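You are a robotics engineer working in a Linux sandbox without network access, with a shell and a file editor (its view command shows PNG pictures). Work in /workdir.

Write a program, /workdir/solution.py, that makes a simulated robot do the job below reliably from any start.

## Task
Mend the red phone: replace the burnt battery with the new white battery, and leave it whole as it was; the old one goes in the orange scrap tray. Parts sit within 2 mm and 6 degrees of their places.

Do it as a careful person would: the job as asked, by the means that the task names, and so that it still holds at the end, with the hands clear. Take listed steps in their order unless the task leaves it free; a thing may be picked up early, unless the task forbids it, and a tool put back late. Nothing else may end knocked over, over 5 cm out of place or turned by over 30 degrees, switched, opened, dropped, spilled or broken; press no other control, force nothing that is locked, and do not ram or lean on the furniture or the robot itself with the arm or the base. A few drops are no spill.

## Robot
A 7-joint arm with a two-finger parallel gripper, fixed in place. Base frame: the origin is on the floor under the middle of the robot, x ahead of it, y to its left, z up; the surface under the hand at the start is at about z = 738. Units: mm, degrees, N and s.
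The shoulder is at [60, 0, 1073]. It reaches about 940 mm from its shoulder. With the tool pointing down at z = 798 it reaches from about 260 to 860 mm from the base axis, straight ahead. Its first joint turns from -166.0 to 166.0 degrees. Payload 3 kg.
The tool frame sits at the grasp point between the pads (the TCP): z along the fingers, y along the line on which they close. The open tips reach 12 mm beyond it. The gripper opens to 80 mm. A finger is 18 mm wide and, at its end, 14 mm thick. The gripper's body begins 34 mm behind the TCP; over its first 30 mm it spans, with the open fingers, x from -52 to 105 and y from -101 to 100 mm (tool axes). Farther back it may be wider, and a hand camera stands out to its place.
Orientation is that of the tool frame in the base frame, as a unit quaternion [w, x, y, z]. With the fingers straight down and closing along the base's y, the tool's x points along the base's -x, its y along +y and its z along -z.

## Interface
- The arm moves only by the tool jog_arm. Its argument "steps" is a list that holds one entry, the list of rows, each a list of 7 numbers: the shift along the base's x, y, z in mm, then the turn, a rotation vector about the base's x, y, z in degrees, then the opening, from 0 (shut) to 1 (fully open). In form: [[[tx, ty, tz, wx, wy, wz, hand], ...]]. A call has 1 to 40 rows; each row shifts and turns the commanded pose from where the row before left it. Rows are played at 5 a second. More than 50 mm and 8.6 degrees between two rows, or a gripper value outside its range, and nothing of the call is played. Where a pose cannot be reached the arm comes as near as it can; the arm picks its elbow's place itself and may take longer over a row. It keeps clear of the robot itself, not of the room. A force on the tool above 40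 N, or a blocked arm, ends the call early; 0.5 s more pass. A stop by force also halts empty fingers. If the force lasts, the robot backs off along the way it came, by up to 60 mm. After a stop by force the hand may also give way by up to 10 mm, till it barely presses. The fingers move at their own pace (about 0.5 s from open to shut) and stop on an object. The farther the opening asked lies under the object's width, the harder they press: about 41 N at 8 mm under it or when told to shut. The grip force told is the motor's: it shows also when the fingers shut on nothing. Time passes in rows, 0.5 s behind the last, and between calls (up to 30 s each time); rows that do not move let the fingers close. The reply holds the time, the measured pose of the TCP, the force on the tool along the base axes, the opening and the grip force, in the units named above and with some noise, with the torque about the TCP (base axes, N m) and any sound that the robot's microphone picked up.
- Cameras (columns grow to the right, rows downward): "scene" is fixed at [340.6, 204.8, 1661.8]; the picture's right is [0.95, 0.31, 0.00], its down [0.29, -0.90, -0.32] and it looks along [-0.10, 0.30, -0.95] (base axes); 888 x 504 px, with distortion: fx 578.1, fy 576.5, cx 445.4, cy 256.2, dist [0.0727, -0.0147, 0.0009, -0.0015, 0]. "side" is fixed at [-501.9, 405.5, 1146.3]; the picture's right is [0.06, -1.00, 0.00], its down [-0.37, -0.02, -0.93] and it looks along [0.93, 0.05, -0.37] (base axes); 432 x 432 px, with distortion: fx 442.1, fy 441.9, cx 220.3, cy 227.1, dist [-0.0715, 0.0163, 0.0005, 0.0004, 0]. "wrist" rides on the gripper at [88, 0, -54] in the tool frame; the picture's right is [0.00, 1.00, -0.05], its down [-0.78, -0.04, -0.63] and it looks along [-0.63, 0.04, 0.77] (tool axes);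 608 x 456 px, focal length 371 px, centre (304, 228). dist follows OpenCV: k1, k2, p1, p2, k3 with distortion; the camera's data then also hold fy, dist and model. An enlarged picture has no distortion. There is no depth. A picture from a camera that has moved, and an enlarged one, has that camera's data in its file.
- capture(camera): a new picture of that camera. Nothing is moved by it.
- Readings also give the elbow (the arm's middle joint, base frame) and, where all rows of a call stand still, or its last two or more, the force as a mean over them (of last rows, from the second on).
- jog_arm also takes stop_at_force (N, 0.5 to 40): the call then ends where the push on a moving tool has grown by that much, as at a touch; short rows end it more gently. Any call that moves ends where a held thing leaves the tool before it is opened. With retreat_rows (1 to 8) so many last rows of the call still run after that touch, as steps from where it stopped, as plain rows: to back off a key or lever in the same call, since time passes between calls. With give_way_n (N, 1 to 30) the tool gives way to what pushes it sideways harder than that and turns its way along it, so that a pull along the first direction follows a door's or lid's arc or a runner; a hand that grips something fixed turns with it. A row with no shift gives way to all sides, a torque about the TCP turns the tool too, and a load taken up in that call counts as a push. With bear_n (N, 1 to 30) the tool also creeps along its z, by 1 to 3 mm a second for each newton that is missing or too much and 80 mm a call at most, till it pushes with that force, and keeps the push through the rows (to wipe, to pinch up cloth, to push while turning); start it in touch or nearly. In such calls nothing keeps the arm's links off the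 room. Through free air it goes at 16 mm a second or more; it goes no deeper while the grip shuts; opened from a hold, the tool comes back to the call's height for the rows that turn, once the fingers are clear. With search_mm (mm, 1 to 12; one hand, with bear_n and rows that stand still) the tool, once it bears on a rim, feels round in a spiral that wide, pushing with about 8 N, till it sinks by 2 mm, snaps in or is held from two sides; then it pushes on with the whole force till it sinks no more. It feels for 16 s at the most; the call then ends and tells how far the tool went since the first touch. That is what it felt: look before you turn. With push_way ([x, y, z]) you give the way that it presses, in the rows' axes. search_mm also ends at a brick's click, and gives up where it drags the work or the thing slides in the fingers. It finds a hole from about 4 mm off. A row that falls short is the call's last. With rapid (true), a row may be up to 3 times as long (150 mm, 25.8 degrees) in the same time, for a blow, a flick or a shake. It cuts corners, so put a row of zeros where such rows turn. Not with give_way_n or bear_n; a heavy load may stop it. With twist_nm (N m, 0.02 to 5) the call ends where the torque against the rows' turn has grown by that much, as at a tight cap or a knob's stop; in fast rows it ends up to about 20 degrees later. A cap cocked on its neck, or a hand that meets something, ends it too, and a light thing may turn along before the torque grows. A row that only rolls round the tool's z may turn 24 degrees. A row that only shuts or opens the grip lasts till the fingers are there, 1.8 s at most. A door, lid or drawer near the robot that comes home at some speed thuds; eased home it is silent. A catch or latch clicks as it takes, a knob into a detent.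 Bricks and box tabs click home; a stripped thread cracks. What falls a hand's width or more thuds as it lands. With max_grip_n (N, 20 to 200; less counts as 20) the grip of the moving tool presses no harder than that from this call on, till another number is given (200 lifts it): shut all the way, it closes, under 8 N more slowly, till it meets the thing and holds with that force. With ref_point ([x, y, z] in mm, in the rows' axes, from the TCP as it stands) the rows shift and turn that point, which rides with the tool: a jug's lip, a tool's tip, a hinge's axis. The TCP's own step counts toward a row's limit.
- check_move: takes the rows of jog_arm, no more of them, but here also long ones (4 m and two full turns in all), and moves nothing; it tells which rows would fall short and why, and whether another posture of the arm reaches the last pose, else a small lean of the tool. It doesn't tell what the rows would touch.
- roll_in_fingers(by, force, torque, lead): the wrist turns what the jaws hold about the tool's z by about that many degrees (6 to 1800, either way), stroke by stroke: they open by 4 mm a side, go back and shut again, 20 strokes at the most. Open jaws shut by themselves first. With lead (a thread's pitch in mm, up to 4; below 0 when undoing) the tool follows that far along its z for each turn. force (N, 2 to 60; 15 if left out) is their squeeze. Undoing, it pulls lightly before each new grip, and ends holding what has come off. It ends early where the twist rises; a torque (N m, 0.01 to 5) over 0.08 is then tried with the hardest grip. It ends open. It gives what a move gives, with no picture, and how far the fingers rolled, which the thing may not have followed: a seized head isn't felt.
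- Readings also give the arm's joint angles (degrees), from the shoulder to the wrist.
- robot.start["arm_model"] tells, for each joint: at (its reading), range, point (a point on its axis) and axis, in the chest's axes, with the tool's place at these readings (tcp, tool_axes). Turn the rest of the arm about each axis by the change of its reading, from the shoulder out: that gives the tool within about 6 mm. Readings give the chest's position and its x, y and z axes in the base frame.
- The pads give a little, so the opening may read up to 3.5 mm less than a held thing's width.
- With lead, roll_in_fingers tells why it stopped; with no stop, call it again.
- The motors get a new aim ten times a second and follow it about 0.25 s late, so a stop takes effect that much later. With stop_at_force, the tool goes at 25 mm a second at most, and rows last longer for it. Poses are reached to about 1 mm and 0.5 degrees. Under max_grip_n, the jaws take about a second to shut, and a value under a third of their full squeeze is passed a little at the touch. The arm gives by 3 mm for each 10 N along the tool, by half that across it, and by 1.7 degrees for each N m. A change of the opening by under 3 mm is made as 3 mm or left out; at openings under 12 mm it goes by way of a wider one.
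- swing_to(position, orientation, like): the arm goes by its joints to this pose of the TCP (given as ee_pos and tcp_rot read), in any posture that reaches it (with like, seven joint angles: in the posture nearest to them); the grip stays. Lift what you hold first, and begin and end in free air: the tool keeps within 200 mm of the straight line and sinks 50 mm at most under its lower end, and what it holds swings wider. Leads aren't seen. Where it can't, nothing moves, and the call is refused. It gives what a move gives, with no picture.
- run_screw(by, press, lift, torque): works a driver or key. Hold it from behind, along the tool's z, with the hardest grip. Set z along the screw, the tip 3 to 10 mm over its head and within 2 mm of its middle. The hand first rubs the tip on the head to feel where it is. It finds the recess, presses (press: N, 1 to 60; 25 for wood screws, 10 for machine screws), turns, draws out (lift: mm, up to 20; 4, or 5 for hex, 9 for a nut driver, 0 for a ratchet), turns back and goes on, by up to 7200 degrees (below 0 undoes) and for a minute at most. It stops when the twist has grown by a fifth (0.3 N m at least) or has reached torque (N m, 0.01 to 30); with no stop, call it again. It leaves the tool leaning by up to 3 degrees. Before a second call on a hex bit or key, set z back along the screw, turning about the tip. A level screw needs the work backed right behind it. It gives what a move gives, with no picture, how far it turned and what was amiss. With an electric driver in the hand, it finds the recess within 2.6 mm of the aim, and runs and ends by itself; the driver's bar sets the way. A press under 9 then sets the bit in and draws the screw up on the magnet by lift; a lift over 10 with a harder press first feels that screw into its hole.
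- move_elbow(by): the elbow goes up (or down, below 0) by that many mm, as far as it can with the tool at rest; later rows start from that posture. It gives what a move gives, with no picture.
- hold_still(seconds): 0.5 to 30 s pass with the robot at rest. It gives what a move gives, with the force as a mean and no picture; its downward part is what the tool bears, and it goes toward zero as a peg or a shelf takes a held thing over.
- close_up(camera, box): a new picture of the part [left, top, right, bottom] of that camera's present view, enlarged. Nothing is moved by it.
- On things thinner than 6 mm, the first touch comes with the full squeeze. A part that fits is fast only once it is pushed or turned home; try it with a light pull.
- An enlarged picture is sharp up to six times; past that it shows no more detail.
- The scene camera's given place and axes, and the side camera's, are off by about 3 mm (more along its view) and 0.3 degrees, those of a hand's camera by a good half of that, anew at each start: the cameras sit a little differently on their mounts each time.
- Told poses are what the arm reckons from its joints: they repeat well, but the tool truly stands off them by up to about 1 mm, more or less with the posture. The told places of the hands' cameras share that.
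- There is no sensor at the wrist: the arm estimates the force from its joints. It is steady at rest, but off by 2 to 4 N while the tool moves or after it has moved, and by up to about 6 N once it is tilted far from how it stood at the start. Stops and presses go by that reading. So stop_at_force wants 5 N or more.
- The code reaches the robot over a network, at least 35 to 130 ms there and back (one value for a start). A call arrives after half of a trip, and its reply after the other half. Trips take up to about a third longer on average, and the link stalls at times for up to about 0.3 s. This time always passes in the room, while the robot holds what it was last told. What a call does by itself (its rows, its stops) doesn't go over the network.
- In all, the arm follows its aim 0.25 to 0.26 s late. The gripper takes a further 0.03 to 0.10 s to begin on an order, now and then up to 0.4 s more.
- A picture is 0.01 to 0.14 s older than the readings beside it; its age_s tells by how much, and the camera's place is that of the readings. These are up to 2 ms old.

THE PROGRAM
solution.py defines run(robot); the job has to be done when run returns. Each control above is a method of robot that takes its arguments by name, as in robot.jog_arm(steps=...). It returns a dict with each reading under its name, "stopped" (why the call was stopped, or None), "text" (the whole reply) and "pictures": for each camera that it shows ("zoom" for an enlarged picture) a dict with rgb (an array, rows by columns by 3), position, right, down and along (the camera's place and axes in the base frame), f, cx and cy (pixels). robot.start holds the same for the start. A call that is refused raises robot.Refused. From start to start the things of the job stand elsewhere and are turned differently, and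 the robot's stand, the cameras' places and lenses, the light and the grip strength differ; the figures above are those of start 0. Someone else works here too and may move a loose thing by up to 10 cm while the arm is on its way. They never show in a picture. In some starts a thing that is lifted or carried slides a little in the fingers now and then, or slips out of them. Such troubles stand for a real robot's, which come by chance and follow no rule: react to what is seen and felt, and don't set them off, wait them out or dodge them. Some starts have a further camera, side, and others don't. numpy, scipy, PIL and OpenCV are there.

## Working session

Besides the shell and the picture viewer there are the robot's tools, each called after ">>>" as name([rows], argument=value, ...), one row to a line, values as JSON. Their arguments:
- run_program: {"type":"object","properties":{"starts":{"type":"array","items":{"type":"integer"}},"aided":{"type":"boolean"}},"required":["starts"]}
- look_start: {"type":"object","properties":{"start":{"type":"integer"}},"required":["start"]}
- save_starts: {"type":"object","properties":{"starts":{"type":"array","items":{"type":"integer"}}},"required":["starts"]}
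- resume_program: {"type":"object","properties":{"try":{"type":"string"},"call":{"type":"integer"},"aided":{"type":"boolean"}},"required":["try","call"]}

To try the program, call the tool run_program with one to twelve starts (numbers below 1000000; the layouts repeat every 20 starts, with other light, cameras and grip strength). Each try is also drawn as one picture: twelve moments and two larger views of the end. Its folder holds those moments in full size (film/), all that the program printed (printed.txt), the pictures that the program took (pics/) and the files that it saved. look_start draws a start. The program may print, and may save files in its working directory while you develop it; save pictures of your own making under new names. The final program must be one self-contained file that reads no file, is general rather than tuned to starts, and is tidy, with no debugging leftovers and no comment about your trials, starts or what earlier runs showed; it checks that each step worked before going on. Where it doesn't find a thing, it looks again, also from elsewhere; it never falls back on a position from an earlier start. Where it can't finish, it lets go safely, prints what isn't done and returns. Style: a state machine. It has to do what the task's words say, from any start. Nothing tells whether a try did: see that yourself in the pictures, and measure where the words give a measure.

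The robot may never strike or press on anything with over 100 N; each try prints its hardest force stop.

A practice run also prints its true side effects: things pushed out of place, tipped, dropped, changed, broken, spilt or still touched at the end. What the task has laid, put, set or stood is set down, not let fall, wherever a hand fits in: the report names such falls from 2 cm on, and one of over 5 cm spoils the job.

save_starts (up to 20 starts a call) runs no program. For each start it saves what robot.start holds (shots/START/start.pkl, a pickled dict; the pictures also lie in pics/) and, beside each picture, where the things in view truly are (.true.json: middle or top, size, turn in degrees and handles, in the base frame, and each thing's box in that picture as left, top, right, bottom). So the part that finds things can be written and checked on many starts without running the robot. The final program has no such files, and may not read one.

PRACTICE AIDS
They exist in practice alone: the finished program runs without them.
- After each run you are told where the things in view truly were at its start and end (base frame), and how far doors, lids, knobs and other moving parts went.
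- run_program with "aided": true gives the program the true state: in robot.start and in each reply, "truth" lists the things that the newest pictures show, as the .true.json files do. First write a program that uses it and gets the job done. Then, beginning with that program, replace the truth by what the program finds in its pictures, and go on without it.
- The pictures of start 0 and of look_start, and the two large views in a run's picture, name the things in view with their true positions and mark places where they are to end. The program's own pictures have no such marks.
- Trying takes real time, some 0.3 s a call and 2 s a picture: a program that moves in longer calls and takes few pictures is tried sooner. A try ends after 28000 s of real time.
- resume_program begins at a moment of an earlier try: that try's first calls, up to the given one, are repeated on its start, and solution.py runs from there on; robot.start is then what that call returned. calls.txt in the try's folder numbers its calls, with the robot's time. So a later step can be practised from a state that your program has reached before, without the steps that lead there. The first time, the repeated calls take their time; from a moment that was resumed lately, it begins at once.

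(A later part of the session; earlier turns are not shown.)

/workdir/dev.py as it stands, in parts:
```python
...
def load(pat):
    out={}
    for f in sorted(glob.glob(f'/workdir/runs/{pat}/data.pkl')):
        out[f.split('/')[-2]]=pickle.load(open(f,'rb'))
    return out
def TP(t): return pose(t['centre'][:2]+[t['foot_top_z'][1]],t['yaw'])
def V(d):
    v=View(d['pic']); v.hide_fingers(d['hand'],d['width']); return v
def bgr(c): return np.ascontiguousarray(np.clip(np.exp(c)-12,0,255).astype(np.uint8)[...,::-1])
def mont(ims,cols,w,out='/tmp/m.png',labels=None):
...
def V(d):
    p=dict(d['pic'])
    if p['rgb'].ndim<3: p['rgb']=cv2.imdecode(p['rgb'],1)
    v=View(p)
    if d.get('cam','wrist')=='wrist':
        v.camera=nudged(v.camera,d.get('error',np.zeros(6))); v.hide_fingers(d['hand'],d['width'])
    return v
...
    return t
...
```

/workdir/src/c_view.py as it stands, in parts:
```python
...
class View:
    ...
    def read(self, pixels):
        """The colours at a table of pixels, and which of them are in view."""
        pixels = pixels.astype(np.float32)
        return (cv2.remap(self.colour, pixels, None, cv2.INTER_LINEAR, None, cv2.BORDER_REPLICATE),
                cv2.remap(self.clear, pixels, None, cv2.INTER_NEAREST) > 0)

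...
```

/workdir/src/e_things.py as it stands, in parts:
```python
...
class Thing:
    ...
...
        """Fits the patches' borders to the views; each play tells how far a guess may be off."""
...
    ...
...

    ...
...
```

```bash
    def set_fingers(self, opening, squeeze=GRIP_N):
        self.opening = min(opening, FULL_OPEN)
        self._follow([self.aim] * 2, max_grip_n=squeeze)

E
cat > src/c_view.py <<'E'

# ------------------------------------------------------------------ seeing

RED = np.array([1.0, -1.0, 0.0])        # weights on the logarithms of red, green and blue
WARM = np.array([1.0, 0.0, -1.0])
GREEN = np.array([-0.7, 1.0, -0.3])
BLUE = np.array([0.0, 0.0, 1.0])
LIGHT = np.array([0.34, 0.33, 0.33])
UNSEEN = 0.4                            # what a hidden border counts; a clear one counts 1


class View:
    """A picture with its camera; tells the colour seen at places in the room."""

    def __init__(self, picture):
        self.colour = np.log(picture["rgb"].astype(np.float32) + 12)
        self.clear = np.ones(self.colour.shape[:2], np.uint8)
        self.camera = pose(picture["position"])
        self.camera[:3, :3] = np.transpose([picture[axis] for axis in ("right", "down", "along")])
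        self.focal = np.array([picture["f"], picture.get("fy", picture["f"])])
        self.middle = np.array([picture["cx"], picture["cy"]]) - 0.5
        self.distortion = picture.get("dist", np.zeros(5))

    def project(self, points, camera=None):
        local = apply(np.linalg.inv(self.camera if camera is None else camera), points)
        flat = np.clip(local[..., :2] / np.maximum(local[..., 2:], 1), -1.2, 1.2)
        x, y = np.moveaxis(flat, -1, 0)
        k1, k2, p1, p2, k3 = self.distortion
        r2 = x * x + y * y
        gain = 1 + r2 * (k1 + r2 * (k2 + r2 * k3))
        bent = np.stack([x * gain + 2 * p1 * x * y + p2 * (r2 + 2 * x * x),
                         y * gain + 2 * p2 * x * y + p1 * (r2 + 2 * y * y)], -1)
        return bent * self.focal + self.middle

    def read(self, pixels):
        """The colours at a table of pixels, and which of them are in view."""
        pixels = pixels.astype(np.float32)
        return (cv2.remap(self.colour, pixels, None, cv2.INTER_LINEAR, None, cv2.BORDER_REPLICATE),
                cv2.remap(self.clear, pixels, None, cv2.INTER_NEAREST) > 0)

    def plan(self, frame, half, step):
        """The frame's x-y plane as if seen from straight above."""
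        return self.read(self.project(apply(frame, grid(half, step))))

    def hide(self, points):
        """Leaves out the part of the picture that these points enclose."""
        hull = cv2.convexHull(np.round(self.project(points)).astype(np.int32))
        cv2.fillConvexPoly(self.clear, hull, 0)

    def hide_fingers(self, hand, width):
        tip = corners((-11, width / 2 - 1.5, -1.5), (11, width / 2 + 16, 22))
        shank = corners((-12, width / 2 + 2, 20), (12, width / 2 + 20, 20))
        root = corners((-14, width / 2, 48), (14, width / 2 + 30, 48))
        for side, points in product((-1, 1), (tip, np.vstack([shank, root]))):
            self.hide(apply(hand, points * (1, side, 1)))

E
cat > src/d_fit.py <<'E'

@dataclass
class Patch:
    """A rounded rectangle or a disc on a thing's top that stands out by its colour."""
    cue: np.ndarray             # weighted so that a clear contrast comes to 1
    half: tuple
    corner: float
    middle: tuple = (0.0, 0.0)
    wall: float = 0.0           # the depth of side walls of the same colour
    bold: bool = True           # whether it helps in a rough search

    def outline(self, per_side):
        """Points on the border and their outward normals, side after side."""
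        along = np.tile(np.linspace(-1, 1, 2 * per_side + 1)[1::2], 4)
        turn = np.radians(np.repeat([0, 90, 180, 270], per_side))
        if self.corner >= max(self.half):
            turn += along * np.pi / 4
        normals = np.column_stack([np.cos(turn), np.sin(turn), 0 * turn])
        half = np.append(self.half, 0)
        sideways = np.cross(UP, normals) * along[:, None] * (half - self.corner)
        return np.append(self.middle, 0) + normals * half + sideways, normals

    def seen_outline(self, per_side, frame, scale, eye):
        """The outline as an eye sees it: at the foot of the walls that face the eye."""
        points, normals = self.outline(per_side)
        facing = ((apply(np.linalg.inv(frame), eye) - scale * points) * normals).sum(1) > 0
        return points - np.outer(facing * self.wall, UP), normals

    def trace(self, view, camera, frame, scale, reach):
        """Finds the border within reach of where it should be.

        Gives the points that were found, their pixels, their normals in the
        picture, and how many points were in view.
        """
        points, normals = self.seen_outline(12, frame, scale, place(camera))
        middle, beside, outside = (view.project(apply(frame, scale * points + shift), camera)
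                                   for shift in (0, np.cross(UP, normals), normals))
        along = (beside - middle) / (np.linalg.norm(beside - middle, axis=1)[:, None] + 1e-9)
        across = along[:, ::-1] * (-1, 1)
        window = np.clip(reach * ((outside - middle) * across).sum(1), 2, 60)[:, None]
        offsets = np.arange(-window.max() - 4, window.max() + 4, 0.25)
        lines = middle[:, None] + offsets[:, None] * across[:, None]
        colours, seen = zip(*(view.read(lines + shift * along[:, None]) for shift in range(-3, 4)))
        colours, seen = np.mean(colours, 0), np.all(seen, 0)

        # The strongest drop of the cue picks the edge; the colour's slope pins it down.
        drop = -18 * ndimage.gaussian_filter1d(colours @ self.cue, 5, order=1, mode="nearest")
        rating = drop * seen * (1 - 0.5 * (offsets / window) ** 2) * (np.abs(offsets) <= window)
        best, each = rating.argmax(1), np.arange(len(points))
        slope = ndimage.gaussian_filter1d(np.exp(colours), 2, axis=1, order=1, mode="nearest")
        weight = np.maximum((slope * slope[each, best][:, None]).sum(2), 0) ** 2
        weight *= np.abs(offsets - offsets[best, None]) < 2.6
        pixels = middle + across * ((weight * offsets).sum(1) / (weight.sum(1) + 1e-9))[:, None]
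        in_view = (seen | (np.abs(offsets) > 3)).all(1)
        good = in_view & (rating[each, best] > 0.3)
        return points[good], pixels[good], across[good], int(in_view.sum())


@dataclass
class Match:
    """Where a thing seems to be, and how well the pictures agree, from 0 to 1."""
    score: float
    frame: np.ndarray = None
    scale: float = 1.0
    camera_error: np.ndarray = None

    def __lt__(self, other):
        return self.score < other.score

E
cat > src/e_things.py <<'E'

# ------------------------------------------------------------------ things

@dataclass(eq=False)
class Thing:
    """A thing of the job: its shape and looks, and what is known of its whereabouts."""
    name: str
    size: tuple
    patches: list
    in_phone: tuple = (0, 0, 0)     # its top's middle, from that of the back cover
    grips: tuple = (0,)             # where along it the fingers may take it, the best first
    grip_depth: tuple = (0, 0)      # how far below its top the tips reach: least and wanted
    snaps: bool = True
    ends_alike: bool = False
    scale: float = 1.0
    frame: np.ndarray = None        # where it was last seen or put
    seat: np.ndarray = None         # where it belongs in the phone
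    seated: bool = False
    lost: bool = True
    setbacks: int = 0
    missed_grips: int = 0

    @property
    def measures(self):
        return self.scale * np.array(self.size)

    def box(self, margin=0.0):
        length, width, thickness = self.measures
        return corners(np.array([-length / 2, -width / 2, -thickness]) - margin,
                       np.array([length / 2, width / 2, 0]) + margin)

    def _scores(self, view, around, half, step, slack, turns):
        """For each turn and each point of the grid, how well the patches show there."""
        patches = [patch for patch in self.patches if patch.bold]
        radius = max(np.hypot(*np.add(patch.half, np.abs(patch.middle))) for patch in patches)
        margin = int((self.scale * radius + slack) / step) + 2
        rows, columns, _ = grid(half, step).shape
        colour, seen = view.plan(around, (np.array([columns, rows]) / 2 + margin) * step, step)
        colour = cv2.GaussianBlur(colour, None, max(0.7, 0.3 * slack / step))
        cues = [np.where(seen, colour @ patch.cue, np.nan).astype(np.float32) for patch in patches]

        def shifted(cue, point):
            left, top = np.round(point[:2] / step).astype(int) + margin
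            return cue[top:top + rows, left:left + columns]

        scores = []
        for turn in turns:
            sides = []
            for patch, cue in zip(patches, cues):
                points, normals = (apply(pose(yaw=turn), each) for each in patch.outline(4))
                inward = min(slack, 0.7 * min(patch.half))
                contrast = np.array([shifted(cue, self.scale * point - inward * normal)
                                     - shifted(cue, self.scale * point + slack * normal)
                                     for point, normal in zip(points, normals)])
                contrast = np.nan_to_num(np.clip(contrast, -0.5, 1), nan=UNSEEN)
                sides.extend(contrast.reshape(4, 4, rows, columns).mean(1))
            scores.append(0.75 * np.mean(sides, 0) + 0.25 * np.min(sides, 0))
        return np.array(scores)

    def spot(self, view, around, half, step, slack, turns):
        """The four best rough matches in the x-y plane of a frame, the best first."""
        scores = self._scores(view, around, half, step, slack, turns)
        blur = (0.8, slack / step, slack / step)
        ranking = scores + ndimage.gaussian_filter(scores, blur, mode="nearest")
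        points, found = grid(half, step), []
        for _ in range(4):
            turn, *cell = best = np.unravel_index(ranking.argmax(), ranking.shape)
            point = points[tuple(cell)]
            found.append(Match(float(scores[best]), around @ pose(point, turns[turn])))
            ranking[:, np.linalg.norm(points - point, axis=2) < 30] = -np.inf
        return found

    def fit(self, views, frame, play, reaches, scale_play=0.0, camera_play=(0,) * 6):
        """Fits the patches' borders to the views; each play tells how far a guess may be off."""
        plays = np.concatenate([play, [scale_play], camera_play])
        free = plays > 0

        def unpack(values):
            change = np.zeros(len(plays))
            change[free] = values * plays[free]
            return nudged(frame, change[:6]), self.scale + change[6], change[7:]

        def misses(values, borders):
            now, scale, error = unpack(values)
            return np.concatenate([
                ((view.project(apply(now, scale * points), nudged(view.camera, error)) - pixels)
                 * across).sum(1) for view, (points, pixels, across, _) in borders])

        def residuals(values, borders, spread):
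            miss = misses(values, borders)
            softened = 2 * spread * np.sign(miss) * np.sqrt(np.log1p((miss / spread) ** 2))
            return np.append(softened, values)

        solution = np.zeros(free.sum())
        for reach in reaches:
            guess, scale, error = unpack(solution)
            traced = [(view, patch.trace(view, nudged(view.camera, error), guess, scale, reach))
                      for view in views for patch in self.patches]
            solution = least_squares(residuals, solution, args=(traced, 0.7 * reach), max_nfev=30).x
        in_view = sum(border[3] for _, border in traced)
        agreeing = np.exp(-(misses(solution, traced) / 1.5) ** 2).sum()
        return Match(agreeing / max(in_view, 20), *unpack(solution))

    def sight(self, views):
        """The best exact match near the last known frame, lying level or leaning."""
        turns = range(-90, 90, 5) if self.ends_alike else range(0, 360, 5)
        best = Match(0.0)
        for (pitch, roll), lift in product(LEANS, (0, -6, 6, -12, 12, 20)):
            plane = pose(place(self.frame) + lift * UP, yaw_of(self.frame), pitch, roll)
            rough = self.spot(views[0], plane, (39, 39), 1.5, 3, turns)[0]
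            if rough.score > 0.55:
                best = max(best, self.fit(views, rough.frame, (5, 5, 6, 6, 6, 5), (5, 2.5, 1.5)))
            if best.score > 0.8:
                break
        return best


class Scorched(Thing):
    """A thing without clear borders, known by the pattern that its top once showed."""
    first_sight = None      # a view and the thing's frame in it

    def _top(self, view, frame, step):
        colour, seen = view.plan(frame, self.measures[:2] / 2 - 2, step)
        return cv2.GaussianBlur(colour, None, 1.0), seen

    def _scores(self, view, around, half, step, slack, turns):
        pattern, _ = self._top(*self.first_sight, step)
        points, scores = grid(half, step), []
        for turn in turns:
            turned = apply(pose(yaw=-turn), points)[..., :2]
            extent = np.abs(turned).max((0, 1)) + self.measures[:2] / 2
            colour, _ = view.plan(around @ pose(yaw=turn), extent, step)
            colour = cv2.GaussianBlur(colour, None, 1.0)
            likeness = cv2.matchTemplate(colour, pattern, cv2.TM_CCOEFF_NORMED)
            strength = (cv2.matchTemplate(colour, pattern, cv2.TM_CCOEFF)
                        / cv2.matchTemplate(pattern, pattern, cv2.TM_CCOEFF))
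            cells = turned / step + np.array(likeness.shape[::-1]) // 2
            scores.append(cv2.remap(np.minimum(likeness, 2 * strength),
                                    cells.astype(np.float32), None, cv2.INTER_LINEAR))
        return np.array(scores)

    def fit(self, views, frame, play, reaches=()):
        pattern, known = self._top(*self.first_sight, 1.0)
        masks = [known & self._top(view, frame, 1.0)[1] for view in views]
        if min(mask.mean() for mask in masks) < 0.4:
            return Match(0.0, frame)

        def likeness(values):
            now, total = nudged(frame, values * play), 0.0
            for view, mask in zip(views, masks):
                first, second = pattern[mask], self._top(view, now, 1.0)[0][mask]
                first, second = first - first.mean(0), second - second.mean(0)
                norms = np.linalg.norm(first) * np.linalg.norm(second)
                total += float((first * second).sum() / (norms + 1e-6))
            return total / len(views)

        best = minimize(lambda values: values @ values - 1000 * likeness(values), np.zeros(6),
                        method="Powell", options={"xtol": 0.02, "ftol": 2e-4}).x
        return Match(likeness(best), nudged(frame, best * play))


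def make_things():
    """The measures are those of a phone 122 mm long; the true scale is measured."""
    cover = Thing("red back cover", (122, 56.2, 10.6), [
        Patch(RED / 0.3, (61, 28.15), 8, wall=10.6),
        Patch(-RED / 0.3, (6.1, 6.1), 6.1, (-48.6, 13.3)),                  # the lens ring
    ], grips=(0, 35, -35), grip_depth=(5, 8.5))
    inner = Thing("black inner cover", (112, 47.6, 7.4), [
        Patch(-LIGHT / 0.25, (56, 23.8), 6, wall=7.4),
        Patch(WARM / 0.4, (20.1, 20.1), 20.1, (5.7, 0)),                    # the coil
        Patch(-WARM / 0.4, (8, 8), 8, (5.7, 0)),
    ], (0, 0, -1.4), grips=(0, 32, -32), grip_depth=(3.5, 6))
    link = Thing("orange ribbon link", (85.6, 13.4, 3.1), [
        Patch(WARM / 0.5, (36.1, 5.8), 1.5),
        Patch(-WARM / 0.4, (2.9, 5.7), 1, (-39, 0), bold=False),            # the plugs
        Patch(-WARM / 0.4, (2.9, 5.7), 1, (39, 0), bold=False),
    ], (3, 0, -3.2), grips=(39, -39), grip_depth=(1.3, 6), ends_alike=True)
    new = Thing("white battery", (55.4, 40.1, 5), [
        Patch(BLUE / 0.3, (24.3, 20.05), 2, (3.4, 0)),
        Patch(WARM / 0.5, (3.4, 20.05), 1.5, (-24.3, 0)),                   # the contact band
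    ], (3, 0, -4.7), grips=(0, 18, -18), grip_depth=(2.5, 4.2), snaps=False)
    old = Scorched("burnt battery", new.size, [], new.in_phone, new.grips, new.grip_depth, False)
    tray = Thing("orange scrap tray", (124, 124, 28), [
        Patch(WARM / 0.35, (62, 62), 14, wall=28),
    ])
    return cover, inner, link, old, new, tray

E
cat > src/f_eyes.py <<'E'

# -------------------------------------------------------------------- eyes

class Eyes:
    """Takes pictures; knows how the hand camera sits and how far its data are off."""

    def __init__(self, robot, arm):
        self.robot, self.arm = robot, arm
        self.mount = between(arm.hand, View(robot.start["pictures"]["wrist"]).camera)
        self.error = np.zeros(6)

    def look(self, camera="wrist"):
        view = View(self.arm.note(self.robot.capture(camera=camera))["pictures"][camera])
        if camera == "wrist":
            view.camera = nudged(view.camera, self.error)
            view.hide_fingers(self.arm.hand, self.arm.width)
        return view

    def look_down_on(self, frame):
        """A wide view of the frame's surroundings, with its y running down the picture."""
        camera = frame @ pose(yaw=180, roll=168) @ pose((0, 0, -420))
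        self.arm.opening = FULL_OPEN
        self.arm.travel(camera @ np.linalg.inv(self.mount))
        return self.look()


class Floorplan:
    """The bare, level ground around the phone, as wide views show it."""
    HALF, STEP = (330, 240), 1.5

    def __init__(self, view, bench):
        self.bench = bench
        self.points = grid(self.HALF, self.STEP)
        x, y = self.points[..., 0], self.points[..., 1]
        self.colour, smooth = self._read(view)
        regions, _ = ndimage.label(smooth)
        large = [regions == label for label, count in enumerate(np.bincount(regions.ravel()))
                 if label and count * self.STEP ** 2 > 8000]
        by_holder, nothing = (np.abs(x) < 50) & (np.abs(y) < 80), np.zeros_like(smooth)
        table = sum((region for region in large if region[by_holder].any()), nothing)
        if not table.any():
            raise Trouble("no bare table is seen around the phone")
        green = self.colour @ GREEN - np.median(self.colour[table] @ GREEN)
        self.mat = sum((region for region in large if np.median(green[region]) > 0.15
                        and np.median(self.colour[region] @ (0, 1, -1)) > 0), nothing)
        self.ground = table | self.mat
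        self.bare = self.ground.copy()
        self.back = y[table & (np.abs(x) < 50)].max()       # beyond this, things may stand tall

    def _read(self, view):
        colour, seen = view.plan(self.bench, self.HALF, self.STEP)
        colour = cv2.GaussianBlur(colour, None, 1.2)
        slope = np.hypot(cv2.Sobel(colour, -1, 1, 0), cv2.Sobel(colour, -1, 0, 1)).max(2) / 8
        smooth = seen & (slope < max(0.02, 3 * np.median(slope[seen])))
        return colour, ndimage.binary_opening(smooth, iterations=2)

    def update(self, view):
        """Bare is the ground that still looks as it did at first."""
        colour, smooth = self._read(view)
        change = colour - self.colour
        change -= np.median(change[self.ground], axis=0)
        self.bare = self.ground & smooth & (np.abs(change).max(2) < 0.25)

    def block(self, frame):
        middle = place(between(self.bench, frame))
        self.bare &= np.linalg.norm((self.points - middle)[..., :2], axis=2) > 45

    def overhang(self, hand):
        """How far the hand's body reaches beyond the free table, toward the back."""
        body = apply(between(self.bench, hand), corners(*HAND_BODY))
        return max(body[:, 1].max() - self.back, 0.0)

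    def parking_place(self, part, arm, held):
        """Where to lay the held part, so that it lies flat and the fingers fit beside it."""
        room = (self.STEP * ndimage.distance_transform_edt(self.bare)).astype(np.float32)
        x, y, _ = np.moveaxis(apply(between(arm.shoulder, self.bench), self.points), -1, 0)
        bearing, stretch = np.degrees(np.arctan2(y, x)), np.hypot(x, y) + abs(held[0, 3])
        length, width, thickness = part.measures
        nearby, backward = grid((75, 75), self.STEP), self.points[..., 1]
        fingers = (FINGER[0] / 2, width / 2 + GAP + FINGER[1])
        best_cost, best = np.inf, None
        for turn in range(0, 360, 15):
            hand = pose(yaw=turn) @ np.linalg.inv(held)
            on_part = np.abs(apply(pose(yaw=-turn), nearby))[..., :2] <= (length / 2, width / 2)
            on_fingers = np.abs(apply(np.linalg.inv(hand), nearby))[..., :2] <= fingers
            footprint = (on_part.all(2) | on_fingers.all(2)).astype(np.uint8)
            margin = cv2.erode(room, footprint, borderValue=0)
            twist = wrap(bearing - yaw_of(self.bench @ hand) - WRIST_MIDDLE)
            farthest = backward + apply(hand, corners(*HAND_BODY))[:, 1].max()
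            cost = (0.5 * np.linalg.norm(self.points, axis=2) + 0.2 * np.maximum(backward, 0)
                    + 0.2 * np.abs(twist - arm.wrist_twist(arm.aim))
                    + 0.8 * np.maximum(np.abs(twist) - 110, 0)
                    - 90 * self.mat - 6 * np.minimum(margin, 6))
            cost[(margin <= 0) | (stretch > REACH - 30)
                 | (np.abs(twist) > 150) | (farthest > self.back - 10)] = np.inf
            cell = np.unravel_index(cost.argmin(), cost.shape)
            if cost[cell] < best_cost:
                top = self.points[cell] + UP * (thickness + MAT * self.mat[cell])
                best_cost, best = cost[cell], self.bench @ pose(top, turn)
        if best is None:
            raise Trouble("there is no free place for it")
        return best

E
cat > src/g_job.py <<'E'

# --------------------------------------------------------------------- job

class Repair:
    """The state machine: each state is a method that returns the next state.

    find_phone, measure_phone, then for each job: begin_job, [search], locate,
    grip, lift, and park, or scrap and check_tray, or insert, press and inspect;
    then end_job.  After the last job comes finish.  A state that fails raises
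    Trouble, which leads to recover or, after too many setbacks, to give_up.
    """

    def __init__(self, robot):
        self.robot = robot
        self.arm = Arm(robot)
        self.eyes = Eyes(robot, self.arm)
        self.cover, self.inner, self.link, self.old, self.new, self.tray = make_things()
        self.jobs = [(self.cover, self.park), (self.inner, self.park), (self.link, self.park),
                     (self.old, self.scrap), (self.new, self.insert), (self.link, self.insert),
                     (self.inner, self.insert), (self.cover, self.insert)]
        self.home = self.arm.hand
        self.bench = None       # on the table under the phone, with y away from the robot
        self.floorplan = None
        self.held = None        # the part's frame as seen from the hand, while it is held
        self.hand_turn = 0      # of the hand on the present part, 0 or 180 degrees
        self.misleading = []    # frames at which the present part was sought in vain
        self.failed = None      # the state that failed last

    @property
    def part(self):
        """The part of the present job; the last check is about the burnt battery."""
        return self.jobs[0][0] if self.jobs else self.old

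    @property
    def placing(self):
        """The state that puts the present part where it is to go."""
        return self.jobs[0][1]

    @property
    def clear_height(self):
        """Above this, nothing on the table is in the way."""
        return self.bench[2, 3] + PHONE_TOP + 12

    def run(self):
        state = self.find_phone
        while state:
            try:
                state = state()
            except (Trouble, self.robot.Refused) as trouble:
                print(f"{self.part.name}, {state.__name__}: {trouble}")
                self.failed = state
                self.part.setbacks += 1
                state = self.recover if self.part.setbacks <= MOST_SETBACKS else self.give_up

    # States: finding the phone

    def find_phone(self):
        """Looks from afar, then makes sure from above with the hand camera."""
        cover, found = self.cover, []
        for camera in ("scene", "wrist"):
            found += cover.spot(self.eyes.look(camera), pose(UP * (TABLE_ABOUT + PHONE_TOP)),
                                (950, 950), 4, 7, range(0, 180, 6))
        for guess in sorted(found, reverse=True)[:3]:
            if guess.score < 0.6 or apart(guess.frame, self.arm.shoulder) > REACH:
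                continue
            view = self.eyes.look_down_on(self.bench_under(guess.frame) @ pose(SURVEY_SPOTS[0]))
            rough = cover.spot(view, guess.frame, (40, 40), 1.5, 4, range(0, 360, 4))[0]
            match = cover.fit([view], rough.frame, (5, 5, 0, 0, 0, 5), (5, 3, 2), 0.05)
            if min(rough.score, match.score) > 0.7 and abs(match.scale - 1) < 0.12:
                cover.frame, cover.scale = match.frame, match.scale
                return self.measure_phone
        raise Trouble("the phone is not seen")

    def measure_phone(self):
        """Close views and a touch give the phone's pose, its scale and the camera's error."""
        cover, arm, views = self.cover, self.arm, []
        stands = [cover.frame @ pose(yaw=turn) @ pose((30, 0, 60) if turn % 180 else (0, 0, 45))
                  for turn in (0, 90, 180, 270)]
        across = min(stands[1::2], key=lambda stand: abs(arm.wrist_twist(stand)))
        for stand in sorted([stands[0], across, stands[2]], key=arm.wrist_twist, reverse=True):
            twist = arm.wrist_twist(stand)
            arm.move(stand @ pose(yaw=twist - np.clip(twist, -130, 130)))
            views.append(self.eyes.look())
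        match = cover.fit(views, cover.frame, (5, 5, 10, 0, 0, 3), (10, 6, 3, 1.5),
                          0.05, CAMERA_PLAY)
        cover.frame, cover.scale = match.frame, match.scale

        arm.move(pose(place(cover.frame) + 25 * UP, yaw_of(arm.aim)), opening=0)
        if arm.touch(cover.frame[2, 3] + 4, beyond=15) is None:
            raise Trouble("the phone is not felt")
        top = arm.height
        arm.rise(top + 8)
        arm.set_fingers(FULL_OPEN)
        views.append(self.eyes.look())
        match = cover.fit(views, at_height(cover.frame, top), (5, 5, 0, 0, 0, 3), (5, 3, 1.5, 1),
                          0.05, CAMERA_PLAY)
        if match.score < 0.7:
            raise Trouble("the views of the phone disagree")

        self.eyes.error = match.camera_error
        self.bench = self.bench_under(match.frame)
        for part in (cover, self.inner, self.link, self.old):
            part.scale, part.seated, part.lost = match.scale, True, False
            part.frame = part.seat = match.frame @ pose(match.scale * np.array(part.in_phone))
        self.new.scale = match.scale
        return self.begin_job

    # States: taking a part

    def begin_job(self):
        if not self.jobs:
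            return self.finish
        self.new.seat = self.old.seat
        if self.part.lost:
            return self.search
        if self.placing != self.insert:
            self.survey()
        return self.locate

    def search(self):
        self.find(self.part)
        return self.end_job if self.part is self.old and self.is_scrapped() else self.locate

    def locate(self):
        """Finds the part exactly, by close views and a touch on its top."""
        part, arm = self.part, self.arm
        self.choose_hand_turn()
        view = self.hover(part.frame)
        if part.seated and part is self.old:
            part.first_sight = (view, part.frame)
        elif part.seated:
            part.seated = self.looks_seated(view)
        if not part.seated:
            aside = np.copysign(35, between(part.frame, arm.shoulder)[1, 3])
            match = part.sight([view, self.hover(part.frame @ pose((0, aside, 0)))])
            if match.score < 0.55:
                self.misleading.append(part.frame)
                part.lost = True
                raise Trouble("it is not where it was")
            is_level = tilt_of(match.frame) < 2.5
            part.frame = pose(place(match.frame), yaw_of(match.frame)) if is_level else match.frame
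            self.choose_hand_turn()
            if self.placing == self.insert and self.failed != self.press and self.is_at_seat():
                return self.press

        on_top = self.hand_on_part()
        arm.rise(on_top[2, 3] + 25)
        arm.move(at_height(on_top, arm.aim[2, 3]), opening=0)
        higher = arm.touch(on_top[2, 3])
        if higher is None or not -3 < higher < 3 + 0.25 * tilt_of(part.frame):
            part.missed_grips += 1
            raise Trouble("it is not felt where it was seen")
        if tilt_of(part.frame) < 2.5:
            part.frame = moved(part.frame, higher * UP)
        if part.seated:
            part.seat = part.frame
        return self.grip

    def grip(self):
        part, arm = self.part, self.arm
        on_top = self.hand_on_part()
        width, top = part.measures[1], on_top[2, 3]
        least, wanted = part.grip_depth
        opening = width + 2 * self.finger_gap()
        slant = abs(between(on_top, part.frame)[1, 2]) * opening / 2
        part.missed_grips += 1
        arm.rise(arm.height + 4 + slant)
        arm.opening = opening
        arm.settle(at_height(on_top, arm.aim[2, 3]))
        arm.feel_toward(top - wanted - slant)
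        if top - arm.height < least:
            raise Trouble("a finger landed on something")
        arm.set_fingers(0, GRIP_N + 5 * min(part.setbacks, 3))
        if not -3 < arm.width - width < 1:
            raise Trouble(f"the fingers shut to {arm.width:.1f} mm")
        self.held = between(arm.hand, part.frame)
        return self.lift

    def lift(self):
        part, arm = self.part, self.arm
        part.seated = False
        if arm.feel_toward(arm.height + 16, step=1.2, force=MOST_PUSH):
            self.let_go()
            raise Trouble("it does not come loose")
        self.check_hold()
        part.missed_grips = 0
        arm.rise(self.carry_height(arm.aim))
        return self.placing

    # States: putting it somewhere

    def park(self):
        for _ in range(4):
            frame = self.floorplan.parking_place(self.part, self.arm, self.held)
            self.floorplan.block(frame)
            self.carry_over(frame)
            self.check_hold()
            height = self.lay(frame)
            if height is not None and height < 3.5:
                self.let_go()
                return self.end_job
        raise Trouble("no place was level")

    def scrap(self):
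        tray, arm = self.tray, self.arm
        for _ in range(3):
            if tray.lost:
                return self.set_aside("the tray is not in sight")
            diagonal = wrap(4 * (yaw_of(tray.frame) + 45 - yaw_of(arm.aim))) / 4
            middle = pose(place(tray.frame), yaw_of(arm.aim) + diagonal)
            self.carry_over(middle @ pose((-20, 0, 0), yaw_of(self.held)))
            view, _ = self.check_hold()
            view.hide(apply(arm.hand @ self.held, self.old.box(3)))
            self.spot_tray(view, middle, (70, 70))
            if not tray.lost and apart(tray.frame, middle) < 12:
                break
        floor = at_height(tray.frame, self.bench[2, 3] + TRAY_FLOOR + self.old.measures[2])
        height = self.lay(pose(place(floor), yaw_of(arm.aim @ self.held)))
        if height is None or height > 12:
            return self.set_aside("the tray's floor is not felt")
        self.let_go()
        return self.check_tray

    def check_tray(self):
        self.find(self.old)
        if not self.is_scrapped():
            raise Trouble("it is not seen in the tray")
        return self.end_job

    def insert(self):
        """Lays the part in its seat, trying a little to each side if it rests on a rim."""
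        part, arm = self.part, self.arm
        self.carry_over(part.seat)
        _, sits_well = self.check_hold()
        if not sits_well:
            return self.set_aside("it sits badly in the fingers")
        heights = {}
        for shift in SEAT_TRIES + (None,):
            x, y = shift or min(heights, key=lambda tried: heights[tried] + 0.5 * any(tried))
            if heights:
                arm.rise(arm.height + 7)
                arm.move(moved(arm.aim, -3 * UP))
            height = heights[shift] = self.lay(part.seat @ pose((x, y, 0)))
            if height is None:
                return self.set_aside("the seat is not felt")
            if height < (4.5 if part.snaps else 1.4):
                break
        self.let_go()
        return self.press

    def press(self):
        """Presses the part home with shut fingers, till its top is as low as it was."""
        part, arm = self.part, self.arm
        home = part.seat[2, 3]
        arm.sounds = ""
        arm.move(at_height(part.seat @ pose(yaw=self.hand_turn), arm.aim[2, 3]), opening=0)
        at_rest = arm.force[2]
        proud = arm.touch(home, beyond=4)
        if proud is None or proud > 4.5:
            raise Trouble("it is not felt in its seat")
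        for _ in range(16):
            pushing = arm.force[2] - at_rest
            is_home = arm.height < home + 0.35 and pushing > 8 and not part.snaps
            if is_home or "snap" in arm.sounds or pushing > MOST_PUSH:
                break
            arm.lean(1.2)
        arm.move(at_height(arm.aim, arm.height - 1.5), step=2.0)
        proud = arm.height - home
        arm.rise(home + 8)
        if abs(proud) > 0.6:
            raise Trouble(f"it stands {proud:.1f} mm proud")
        return self.inspect

    def inspect(self):
        part = self.part
        if not self.looks_seated(self.hover(part.seat)):
            raise Trouble("it does not look seated")
        part.frame, part.seated = part.seat, True
        return self.end_job

    def end_job(self):
        self.jobs.pop(0)
        self.misleading, self.failed = [], None
        return self.begin_job

    # States: setbacks and endings

    def recover(self):
        """Frees the hand and begins the present job anew, looking before it acts."""
        self.free_hand()
        if self.bench is None:
            tries = self.cover.setbacks
            swing = pose(yaw=25 * ((tries + 1) // 2 % 4) * (-1) ** tries)
            self.arm.rise(self.home[2, 3])
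            self.arm.travel(self.arm.shoulder @ swing @ between(self.arm.shoulder, self.home))
            return self.find_phone
        if self.jobs and self.part is self.old and self.failed in (self.search, self.check_tray):
            self.jobs.append(self.jobs.pop(0))      # the phone need not wait for it
        return self.begin_job

    def give_up(self):
        try:
            self.free_hand()
            self.arm.rise(self.arm.height + 80)
        except (Trouble, self.robot.Refused) as trouble:
            print(f"The hand could not be cleared: {trouble}")
        left = [f"{state.__name__} the {part.name}" for part, state in self.jobs]
        print("Not done:", ", ".join(left or ["see the burnt battery in the tray"]))

    def finish(self):
        """Takes the hand up and looks once more."""
        self.find(self.old)
        if not self.is_scrapped():
            self.jobs.append((self.old, self.scrap))
            raise Trouble("it is no longer in the tray")
        print("The battery is replaced and the phone is whole.")

    # Helpers: looking

    def bench_under(self, cover):
        away = self.arm.bearing(cover) - 90 - yaw_of(cover)
        return cover @ pose(-UP * PHONE_TOP, 90 * round(away / 90))

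    def wide_view(self, spot):
        self.arm.rise(self.clear_height + 20)
        view = self.eyes.look_down_on(self.bench @ pose(spot))
        if spot == SURVEY_SPOTS[0]:
            self.floorplan = self.floorplan or Floorplan(view, self.bench)
            self.floorplan.update(view)
        if spot == SURVEY_SPOTS[0] or self.tray.lost:
            self.spot_tray(view, self.bench, (380, 300))
        return view

    def survey(self):
        """Renews the floor plan and the tray's place."""
        for spot in SURVEY_SPOTS:
            self.wide_view(spot)
            if not (self.tray.lost and self.part is self.old):
                return
        raise Trouble("the tray is not seen anywhere")

    def spot_tray(self, view, around, half):
        tray = self.tray
        rim = at_height(around, self.bench[2, 3] + tray.size[2])
        rough = tray.spot(view, rim, half, 3, 9, range(0, 90, 6))[0]
        tray.lost = rough.score < 0.62
        if not tray.lost:
            match = tray.fit([view], rough.frame, (8, 8, 0, 0, 0, 5), (10, 6, 3), 0.05)
            tray.frame, tray.scale = match.frame, float(np.clip(match.scale, 0.92, 1.08))

    def find(self, part):
        """Looks for the part in wide views, from one place after another."""
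        def worth(match):
            if (between(self.bench, match.frame)[1, 3] > self.floorplan.back + 20
                    or apart(match.frame, self.arm.shoulder) > REACH + 50):
                return 0.0
            return match.score - 0.1 * sum(apart(match.frame, at) < 20 for at in self.misleading)

        part.lost = True
        plane = moved(self.bench, UP * (10 + part.measures[2]))
        best = []
        for spot in SURVEY_SPOTS:
            found = part.spot(self.wide_view(spot), plane, (380, 280), 2, 4, range(0, 360, 6))
            best = [max(best + found, key=worth)]
            if worth(best[0]) > 0.72 and not (part is self.old and self.tray.lost):
                break
        if worth(best[0]) < (0.68 if part is self.old else 0.5):
            raise Trouble("it is not seen anywhere")
        frame = best[0].frame
        if part.ends_alike and abs(yaw_of(between(part.frame, frame))) > 90:
            frame = frame @ pose(yaw=180)
        part.frame, part.lost = frame, False

    def hover(self, frame):
        """A close view of the frame, with the hand turned as it is to grip."""
        above = pose(place(frame), yaw_of(frame) + self.hand_turn)
        self.arm.rise(self.clear_height)
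        self.arm.move(at_height(above, max(frame[2, 3] + 40, self.clear_height)), opening=FULL_OPEN)
        return self.eyes.look()

    def is_scrapped(self):
        if self.tray.lost:
            return False
        return np.abs(between(self.tray.frame, self.old.frame)[:2, 3]).max() < 42 * self.tray.scale

    def is_at_seat(self, frame=None):
        off = between(self.part.seat, self.part.frame if frame is None else frame)
        return np.hypot(*off[:2, 3]) < 1.5 and off[2, 3] < 2 and abs(yaw_of(off)) < 2.5

    def looks_seated(self, view):
        match = self.part.fit([view], self.part.seat, (2, 2, 0, 0, 0, 1), (2.5, 1.5, 1))
        return match.score > 0.5 and self.is_at_seat(match.frame)

    # Helpers: handling

    def grip_place(self):
        """How far along the part to take it; a loose one elsewhere after a missed grip."""
        part = self.part
        return part.scale * part.grips[0 if part.seated else part.missed_grips % len(part.grips)]

    def finger_gap(self):
        """At the link's socket the fingers are to land on its rim, so that they don't grip it."""
        part = self.part
        if part is self.link and apart(part.frame, part.seat) < 4:
            return 0.8
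        return GAP if part.missed_grips < len(part.grips) else 1.5

    def choose_hand_turn(self):
        """Which way round suits wrist and room; a part held by its end should face the camera."""
        def cost(turn):
            hands = [frame @ pose((self.grip_place(), 0, 0), turn)
                     for frame in (self.part.frame, self.part.seat)]
            twist = max(abs(self.arm.wrist_twist(hand)) for hand in hands)
            faces_away = self.grip_place() * np.cos(np.radians(turn)) < 0
            return twist + 160 * faces_away + 2 * self.floorplan.overhang(hands[0])

        self.hand_turn = min((0, 180), key=cost)

    def kept_clear(self, hand):
        """The hand's pose, leaning no more than leaves its body clear of the bench."""
        yaw, pitch, roll = angles(hand)
        for share in np.linspace(1, 0, 11):
            result = pose(place(hand), yaw, share * pitch, share * roll)
            if apply(result, corners(*HAND_BODY))[:, 2].min() > self.clear_height - 5:
                break
        return result

    def hand_on_part(self):
        return self.kept_clear(self.part.frame @ pose((self.grip_place(), 0, 0), self.hand_turn))

    def is_holding(self):
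        return self.held is not None and self.arm.width > self.part.measures[1] - 4

    def check_hold(self):
        """Sees how the part sits in the fingers; gives the view and whether it sits well."""
        part, arm = self.part, self.arm
        view = self.eyes.look()
        if not self.is_holding():
            raise Trouble("it slipped out of the fingers")
        yaw, pitch, _ = angles(self.held)
        squared = pose(place(self.held) * (1, 0, 1), 180 * round(yaw / 180), pitch)
        guesses = [self.held] + [pose((x, 0, z), pitch=dip) @ squared for x, z, dip in SLIDES]
        matches = [part.fit([view], arm.hand @ guess, (2, 0.5, 2, 1, 1.5, 0.7), (2.5, 1.5, 1, 0.7))
                   for guess in guesses]
        match = max(matches, key=lambda each: each.score + 0.03 * (each is matches[0]))
        if match.score > 0.5:
            self.held = between(arm.hand, match.frame)
        slid = abs(abs(self.held[0, 3]) - part.scale * part.grips[0])
        return view, match.score > 0.4 and slid < 8 and tilt_of(self.held) < 7

    def lowest(self, hand):
        """The height of the held part's lowest corner, with the hand at that pose."""
        return apply(hand @ self.held, self.part.box())[:, 2].min()

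    def carry_height(self, hand):
        return self.clear_height + max(hand[2, 3] - self.lowest(hand), 0)

    def carry_over(self, frame):
        goal = self.kept_clear(frame @ np.linalg.inv(self.held))
        self.arm.rise(self.carry_height(self.arm.aim) - 1)
        self.arm.move(at_height(goal, self.carry_height(goal)))

    def lay(self, frame):
        """Lowers the held part till it rests; tells how far over the frame that is, or None."""
        goal = self.kept_clear(frame @ np.linalg.inv(self.held))
        dip = frame[2, 3] - self.part.measures[2] - self.lowest(goal)
        self.arm.settle(at_height(goal, self.arm.aim[2, 3]))
        return self.arm.touch(goal[2, 3] + dip, beyond=7 + dip)

    def let_go(self):
        part, arm = self.part, self.arm
        arm.rise(arm.height)
        part.frame, self.held = arm.hand @ self.held, None
        arm.withdraw(part.measures[1] + 2 * GAP, max(part.frame[2, 3], arm.height) + 7)

    def set_aside(self, reason):
        """Has the held part parked first, so that the hand can look around and take it anew."""
        if self.part.setbacks >= MOST_SETBACKS:
            raise Trouble(reason)
        print(f"{self.part.name}: {reason}")
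        self.part.setbacks += 1
        self.jobs.insert(0, (self.part, self.park))
        return self.park

    def free_hand(self):
        """Sets down whatever is still held, and takes the hand up."""
        part, arm = self.part, self.arm
        if self.is_holding():
            arm.feel_toward(self.bench[2, 3] - 3, step=1.5)
            self.let_go()
        elif self.held is not None:
            part.frame, part.lost, self.held = arm.hand @ self.held, True, None
        if arm.opening == 0 and arm.width > 2:
            arm.set_fingers(arm.width + 2 * GAP)
        arm.rise(arm.height + 20 if self.bench is None else max(arm.height + 10, self.clear_height))


def run(robot):
    Repair(robot).run()
E
cat > src/z_debug.py <<'E'


# ---- practice only
import pickle, traceback, time, zlib
DROPS=0.0
def run(robot):
    np.set_printoptions(precision=1, suppress=True, linewidth=200)
    log=open('log.txt','w'); D=[]; T={}; G=globals()
    def L(*a): print(*a,file=log,flush=True)
    R=Repair(robot); st=['']; quiet=[0]; job=[0]
    rng=np.random.default_rng(zlib.crc32(str(robot.start['ee_pos']).encode()))
    def rel(f):
        if f is None: return 'None'
        r=f if R.cover.seat is None else between(R.cover.seat,f)
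        return f'{place(r)}{angles(r)}'
    def truth(n):
        t=T.get(n)
        return '' if not t else 'T'+rel(pose(t['centre'][:2]+[t['foot_top_z'][1]],t['yaw']))+f" tilt {t['tilt']}"
    class Rob:
        start=robot.start; Refused=robot.Refused; n=0
        def done(s,r,tag=''):
            s.n+=1; R.arm.reading=r; j=r['joint angles']
            L('  ',s.n,r['time'],tag,rel(R.arm.hand),'F',np.array(r['force']),'w',r['gripper_width'],r['grip_force'],'J%.0f,%.0f,%.0f'%(j[1],j[2],j[6]),r.get('heard') or '',(r['stopped'] or '').replace('the force on the tool changed by as much as was asked','touch')[:50], 'SHORT '+r['text'][r['text'].find('out of reach'):][:300] if 'out of reach' in r['text'] else '')
            return r
        def jog_arm(s,**k): return s.done(robot.jog_arm(**k))
        def swing_to(s,**k): return s.done(robot.swing_to(**k),'SWING')
        def move_elbow(s,**k): return s.done(robot.move_elbow(**k),'ELBOW')
        def capture(s,camera):
            r=robot.capture(camera=camera); s.n+=1; T.clear()
            for t in r.get('truth',[]): T[t['name']]=t
            p=dict(r['pictures'][camera]); p['rgb']=cv2.imencode('.png',p['rgb'])[1]
            D.append(dict(n=s.n,state=st[0],job=max(0,8-len(R.jobs)),part=R.part.name,cam=camera,pic=p,hand=R.arm.hand,width=R.arm.width,truth=dict(T),error=R.eyes.error,held=R.held,bench=R.bench,
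                          things={t.name:(t.frame,t.seat,t.scale) for t in (R.cover,R.inner,R.link,R.old,R.new,R.tray)}))
            L('  ',s.n,'PIC',len(D)-1,truth(R.part.name),'' if 'joint angles' in r else 'noread')
            return r
        def __getattr__(s,k): return getattr(robot,k)
    R.robot=R.arm.robot=R.eyes.robot=Rob()
    def logged(cls,name,fmt):
        f=cls.__dict__[name]
        def w(self,*a,**k):
            quiet[0]+=1; t=time.process_time()
            try: r=f(self,*a,**k)
            finally: quiet[0]-=1
            if not quiet[0]: L('   '+name,fmt(self,r),'%.1fs'%(time.process_time()-t))
            return r
        setattr(cls,name,w)
    mf=lambda s,r:'%s %.2f %s s %.3f'%(s.name.split()[-1],r.score,rel(r.frame),r.scale)
    logged(Thing,'fit',mf); logged(Scorched,'fit',mf); logged(Thing,'sight',mf)
    logged(Thing,'spot',lambda s,r:'%s %s %s'%(s.name.split()[-1],[round(m.score,2) for m in r[:2]],rel(r[0].frame)))
    logged(Repair,'check_hold',lambda s,r:'%s%s %s'%(place(s.held),angles(s.held),r[1]))
    logged(Repair,'lay',lambda s,r:'%s %s'%(s.part.name,r and round(r,1)))
    def wrapstate(n):
        m=getattr(Repair,n)
        def w(self):
            st[0]=n; L(n,self.part.name)
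            try: return m(self)
            except Trouble as t: L('TROUBLE',t); raise
        w.__name__=n; setattr(Repair,n,w)
    for n in 'find_phone measure_phone begin_job search locate grip lift park scrap check_tray insert press inspect recover give_up finish'.split(): wrapstate(n)
    co=R.carry_over; dropped=set()
    def co_(frame):
        key=(R.part.name,len([1 for p,s in R.jobs if s!=R.park]))
        if key not in dropped:
            dropped.add(key)
            if rng.random()<DROPS:
                goal=R.kept_clear(frame@np.linalg.inv(R.held)); line=R.arm._line(R.arm.aim,at_height(goal,R.carry_height(goal)),3)
                f=rng.random(); L('DROP',R.part.name,round(f,2)); R.arm.move(line[int(f*len(line))])
                R.arm.set_fingers(R.arm.width+8); R.arm.rise(R.arm.height+15); R.arm.set_fingers(0); raise Trouble('TEST DROP')
        return co(frame)
    R.carry_over=co_
    R.jobs=[(p,getattr(R,s.__name__)) for p,s in R.jobs]
    try: R.run()
    except Exception: traceback.print_exc(); L(traceback.format_exc())
    pickle.dump(D,open('data.pkl','wb'))
E
cat src/*.py > solution.py; cat src/[a-y]*.py | awk 'length>100{print FILENAME": "FNR": "$0}'; python3 -m pyflakes solution.py 2>&1 | head
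cat >> dev.py <<'E'

def part_of(d): return d.get('part') or JOB[d['job']]
def thing(D,d):
    n=part_of(d); t=TH[n]; t.frame,t.seat,t.scale=d['things'][n]
    if n=='burnt battery':
        e=[e for e in D if part_of(e)==n and e['state']=='locate'][0]; t.first_sight=(V(e),e['things'][n][0])
    return t
def show(d,frame=None,k=1):
    v=V(d); n=part_of(d); f,seat,s=d['things'][n]
    if d['held'] is not None: f=d['hand']@d['held']
    if frame is not None: f=frame
    return bgr(v.colour) if f is None else draw(v,TH[n].patches or TH['white battery'].patches,f,s,k=k)
E
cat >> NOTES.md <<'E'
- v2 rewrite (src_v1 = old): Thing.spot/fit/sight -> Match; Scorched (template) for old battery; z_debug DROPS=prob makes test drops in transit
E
cat > /tmp/a.py <<'E'
from dev import *
R=load('02[23]*')
for k,D in R.items():
    S=[d for d in D if d['state']=='search' and d['job']==4]
    if not S: continue
    d=[d for d in D if d['state']=='lift' and d['job']==3][0]; t=thing(D,d); s=S[0]
    t0=time.time(); r=t.spot(V(s),moved(s['bench'],UP*15),(380,280),2,4,range(0,360,6)); t1=time.time()
    m=t.fit([V(d)],d['hand']@d['held'],(2,.5,2,1,1.5,.7)); t2=time.time()
    e=between(d['hand']@d['held'],m.frame); tr=between(s['things']['orange scrap tray'][0],r[0].frame)
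    L=[d for d in D if d['state']=='locate' and d['job']==3][0]
    print(k[-2:],[round(x.score,2) for x in r],place(tr)[:2],'%.1fs'%(t1-t0),'| %.2f'%m.score,place(e),angles(e),'%.1fs'%(t2-t1),'oldyaw %.0f'%wrap(L['truth']['burnt battery']['yaw']-yaw_of(t.seat)))
E
python3 -c "exec(open('/tmp/a.py').read())"
```

```text
python3.13: No module named pyflakes
42 [0.83, 0.83, 0.84, 0.81] [-79.8 -45.4] 3.8s | 0.93 [ 0.   0.2 -0.1] [ 0.3 -0.  -0.5] 0.0s oldyaw -1
43 [0.82, 0.81, 0.79, 0.78] [-519.3   -2.7] 3.4s | 0.94 [-0.3  0.2 -0. ] [-0.5  1.2 -1.2] 0.1s oldyaw 0
44 [0.9, 0.88, 0.88, 0.88] [-87.2 152.8] 3.3s | 0.87 [ 0.1  0.6 -0.1] [ 0.5 -1.  -1.8] 0.0s oldyaw 0
45 [0.85, 0.84, 0.82, 0.8] [-189.4 -224.7] 3.3s | 0.93 [-1.1  0.2 -0.2] [ 0.   0.5 -0.6] 0.1s oldyaw -0
46 [0.87, 0.84, 0.84, 0.85] [-154.5   56. ] 3.2s | 0.94 [ 0.3 -0.   0. ] [ 0.2 -0.1 -1. ] 0.0s oldyaw -0
47 [0.82, 0.8, 0.8, 0.8] [323.6 163. ] 3.3s | 0.93 [-0.   0.2 -0.1] [ 0.3 -0.2 -0.5] 0.0s oldyaw 0
48 [0.86, 0.84, 0.84, 0.83] [  2.8 143.5] 3.2s | 0.92 [-0.1  0.1 -0. ] [ 0.6  0.  -0.5] 0.1s oldyaw 0
50 [0.82, 0.83, 0.8, 0.78] [189.6 244.1] 3.3s | 0.93 [0.1 0.2 0. ] [ 0.3  0.1 -0.3] 0.0s oldyaw 0
51 [0.86, 0.84, 0.86, 0.85] [113.7 375.3] 3.4s | 0.93 [-0.5  0.4 -0.1] [ 0.3 -0.  -0.6] 0.1s oldyaw -0
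52 [0.86, 0.85, 0.84, 0.83] [-199.7  -11.6] 3.4s | 0.93 [-0.5 -0.3 -0.9] [ 0.2 -0.  -0.8] 0.1s oldyaw 0
53 [0.8, 0.78, 0.77, 0.77] [289.7 271.4] 3.4s | 0.93 [ 0.5  0.4 -0. ] [ 0.1 -0.3 -0.1] 0.1s oldyaw 0
54 [0.85, 0.81, 0.81, 0.8] [-558.2   -9.3] 3.3s | 0.92 [ 0.5 -0.2  0.1] [ 0.  -0.7 -0.8] 0.1s oldyaw 0
55 [0.88, 0.88, 0.87, 0.87] [-252.8 -259.7] 3.4s | 0.86 [-0.4 -0.3  0. ] [ 0.1 -1.  -1.2] 0.1s oldyaw 0
58 [0.82, 0.79, 0.79, 0.8] [-187.   224.7] 3.6s | 0.94 [-1.4  0.1 -0.6] [ 0.3  0.6 -1. ] 0.1s oldyaw -0
59 [0.79, 0.78, 0.76, 0.78] [93.8 97.1] 3.4s | 0.94 [-1.4 -0.  -0.2] [-0.2 -0.1 -0.9] 0.1s oldyaw 0
62 [0.86, 0.83, 0.84, 0.81] [ -49.3 -130.4] 3.4s | 0.94 [-0.1  0.  -0.1] [ 0.1 -0.  -0.4] 0.1s oldyaw -0
69 [0.84, 0.81, 0.82, 0.8] [-173.2  230.7] 3.3s | 0.94 [ 0.8 -0.1 -0. ] [ 0.1 -0.1 -0.7] 0.1s oldyaw -0
```

```bash
cd /workdir && cat > /tmp/a.py <<'E'
from dev import *
R=load('023*'); ims=[]
for k,D in list(R.items())[:6]:
    S=[d for d in D if d['state']=='search' and d['job']==4]
    d=[d for d in D if d['state']=='lift' and d['job']==3][0]; t=thing(D,d); s=S[0]
    m=t.fit([V(s)],TP(s['truth']['burnt battery']),(5,5,0,0,0,5))
    a=t._top(*t.first_sight,1)[0]; b=t._top(V(s),m.frame,1)[0]
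    print(k,'%.2f'%m.score,np.round(100*a.mean((0,1))),np.round(100*(b-a).mean((0,1))),np.round(100*a.std((0,1))),np.round(100*b.std((0,1))))
    ims+=[bgr(a),bgr(b)]
mont(ims,6,200)
E
python3 -c "exec(open('/tmp/a.py').read())"
```

```text
023_start50 0.94 [452. 419. 384.] [30. 28. 26.] [36. 30. 23.] [31. 25. 14.]
023_start51 0.93 [422. 411. 381.] [29. 28. 24.] [34. 30. 23.] [30. 25. 16.]
023_start52 0.93 [425. 412. 386.] [15. 14. 13.] [34. 30. 23.] [26. 22. 13.]
023_start53 0.94 [473. 450. 421.] [13. 14. 16.] [35. 29. 21.] [26. 21. 12.]
023_start54 0.91 [430. 416. 378.] [40. 37. 32.] [34. 30. 22.] [28. 24. 15.]
023_start55 0.88 [417. 404. 374.] [34. 32. 25.] [34. 31. 27.] [31. 26. 16.]
```

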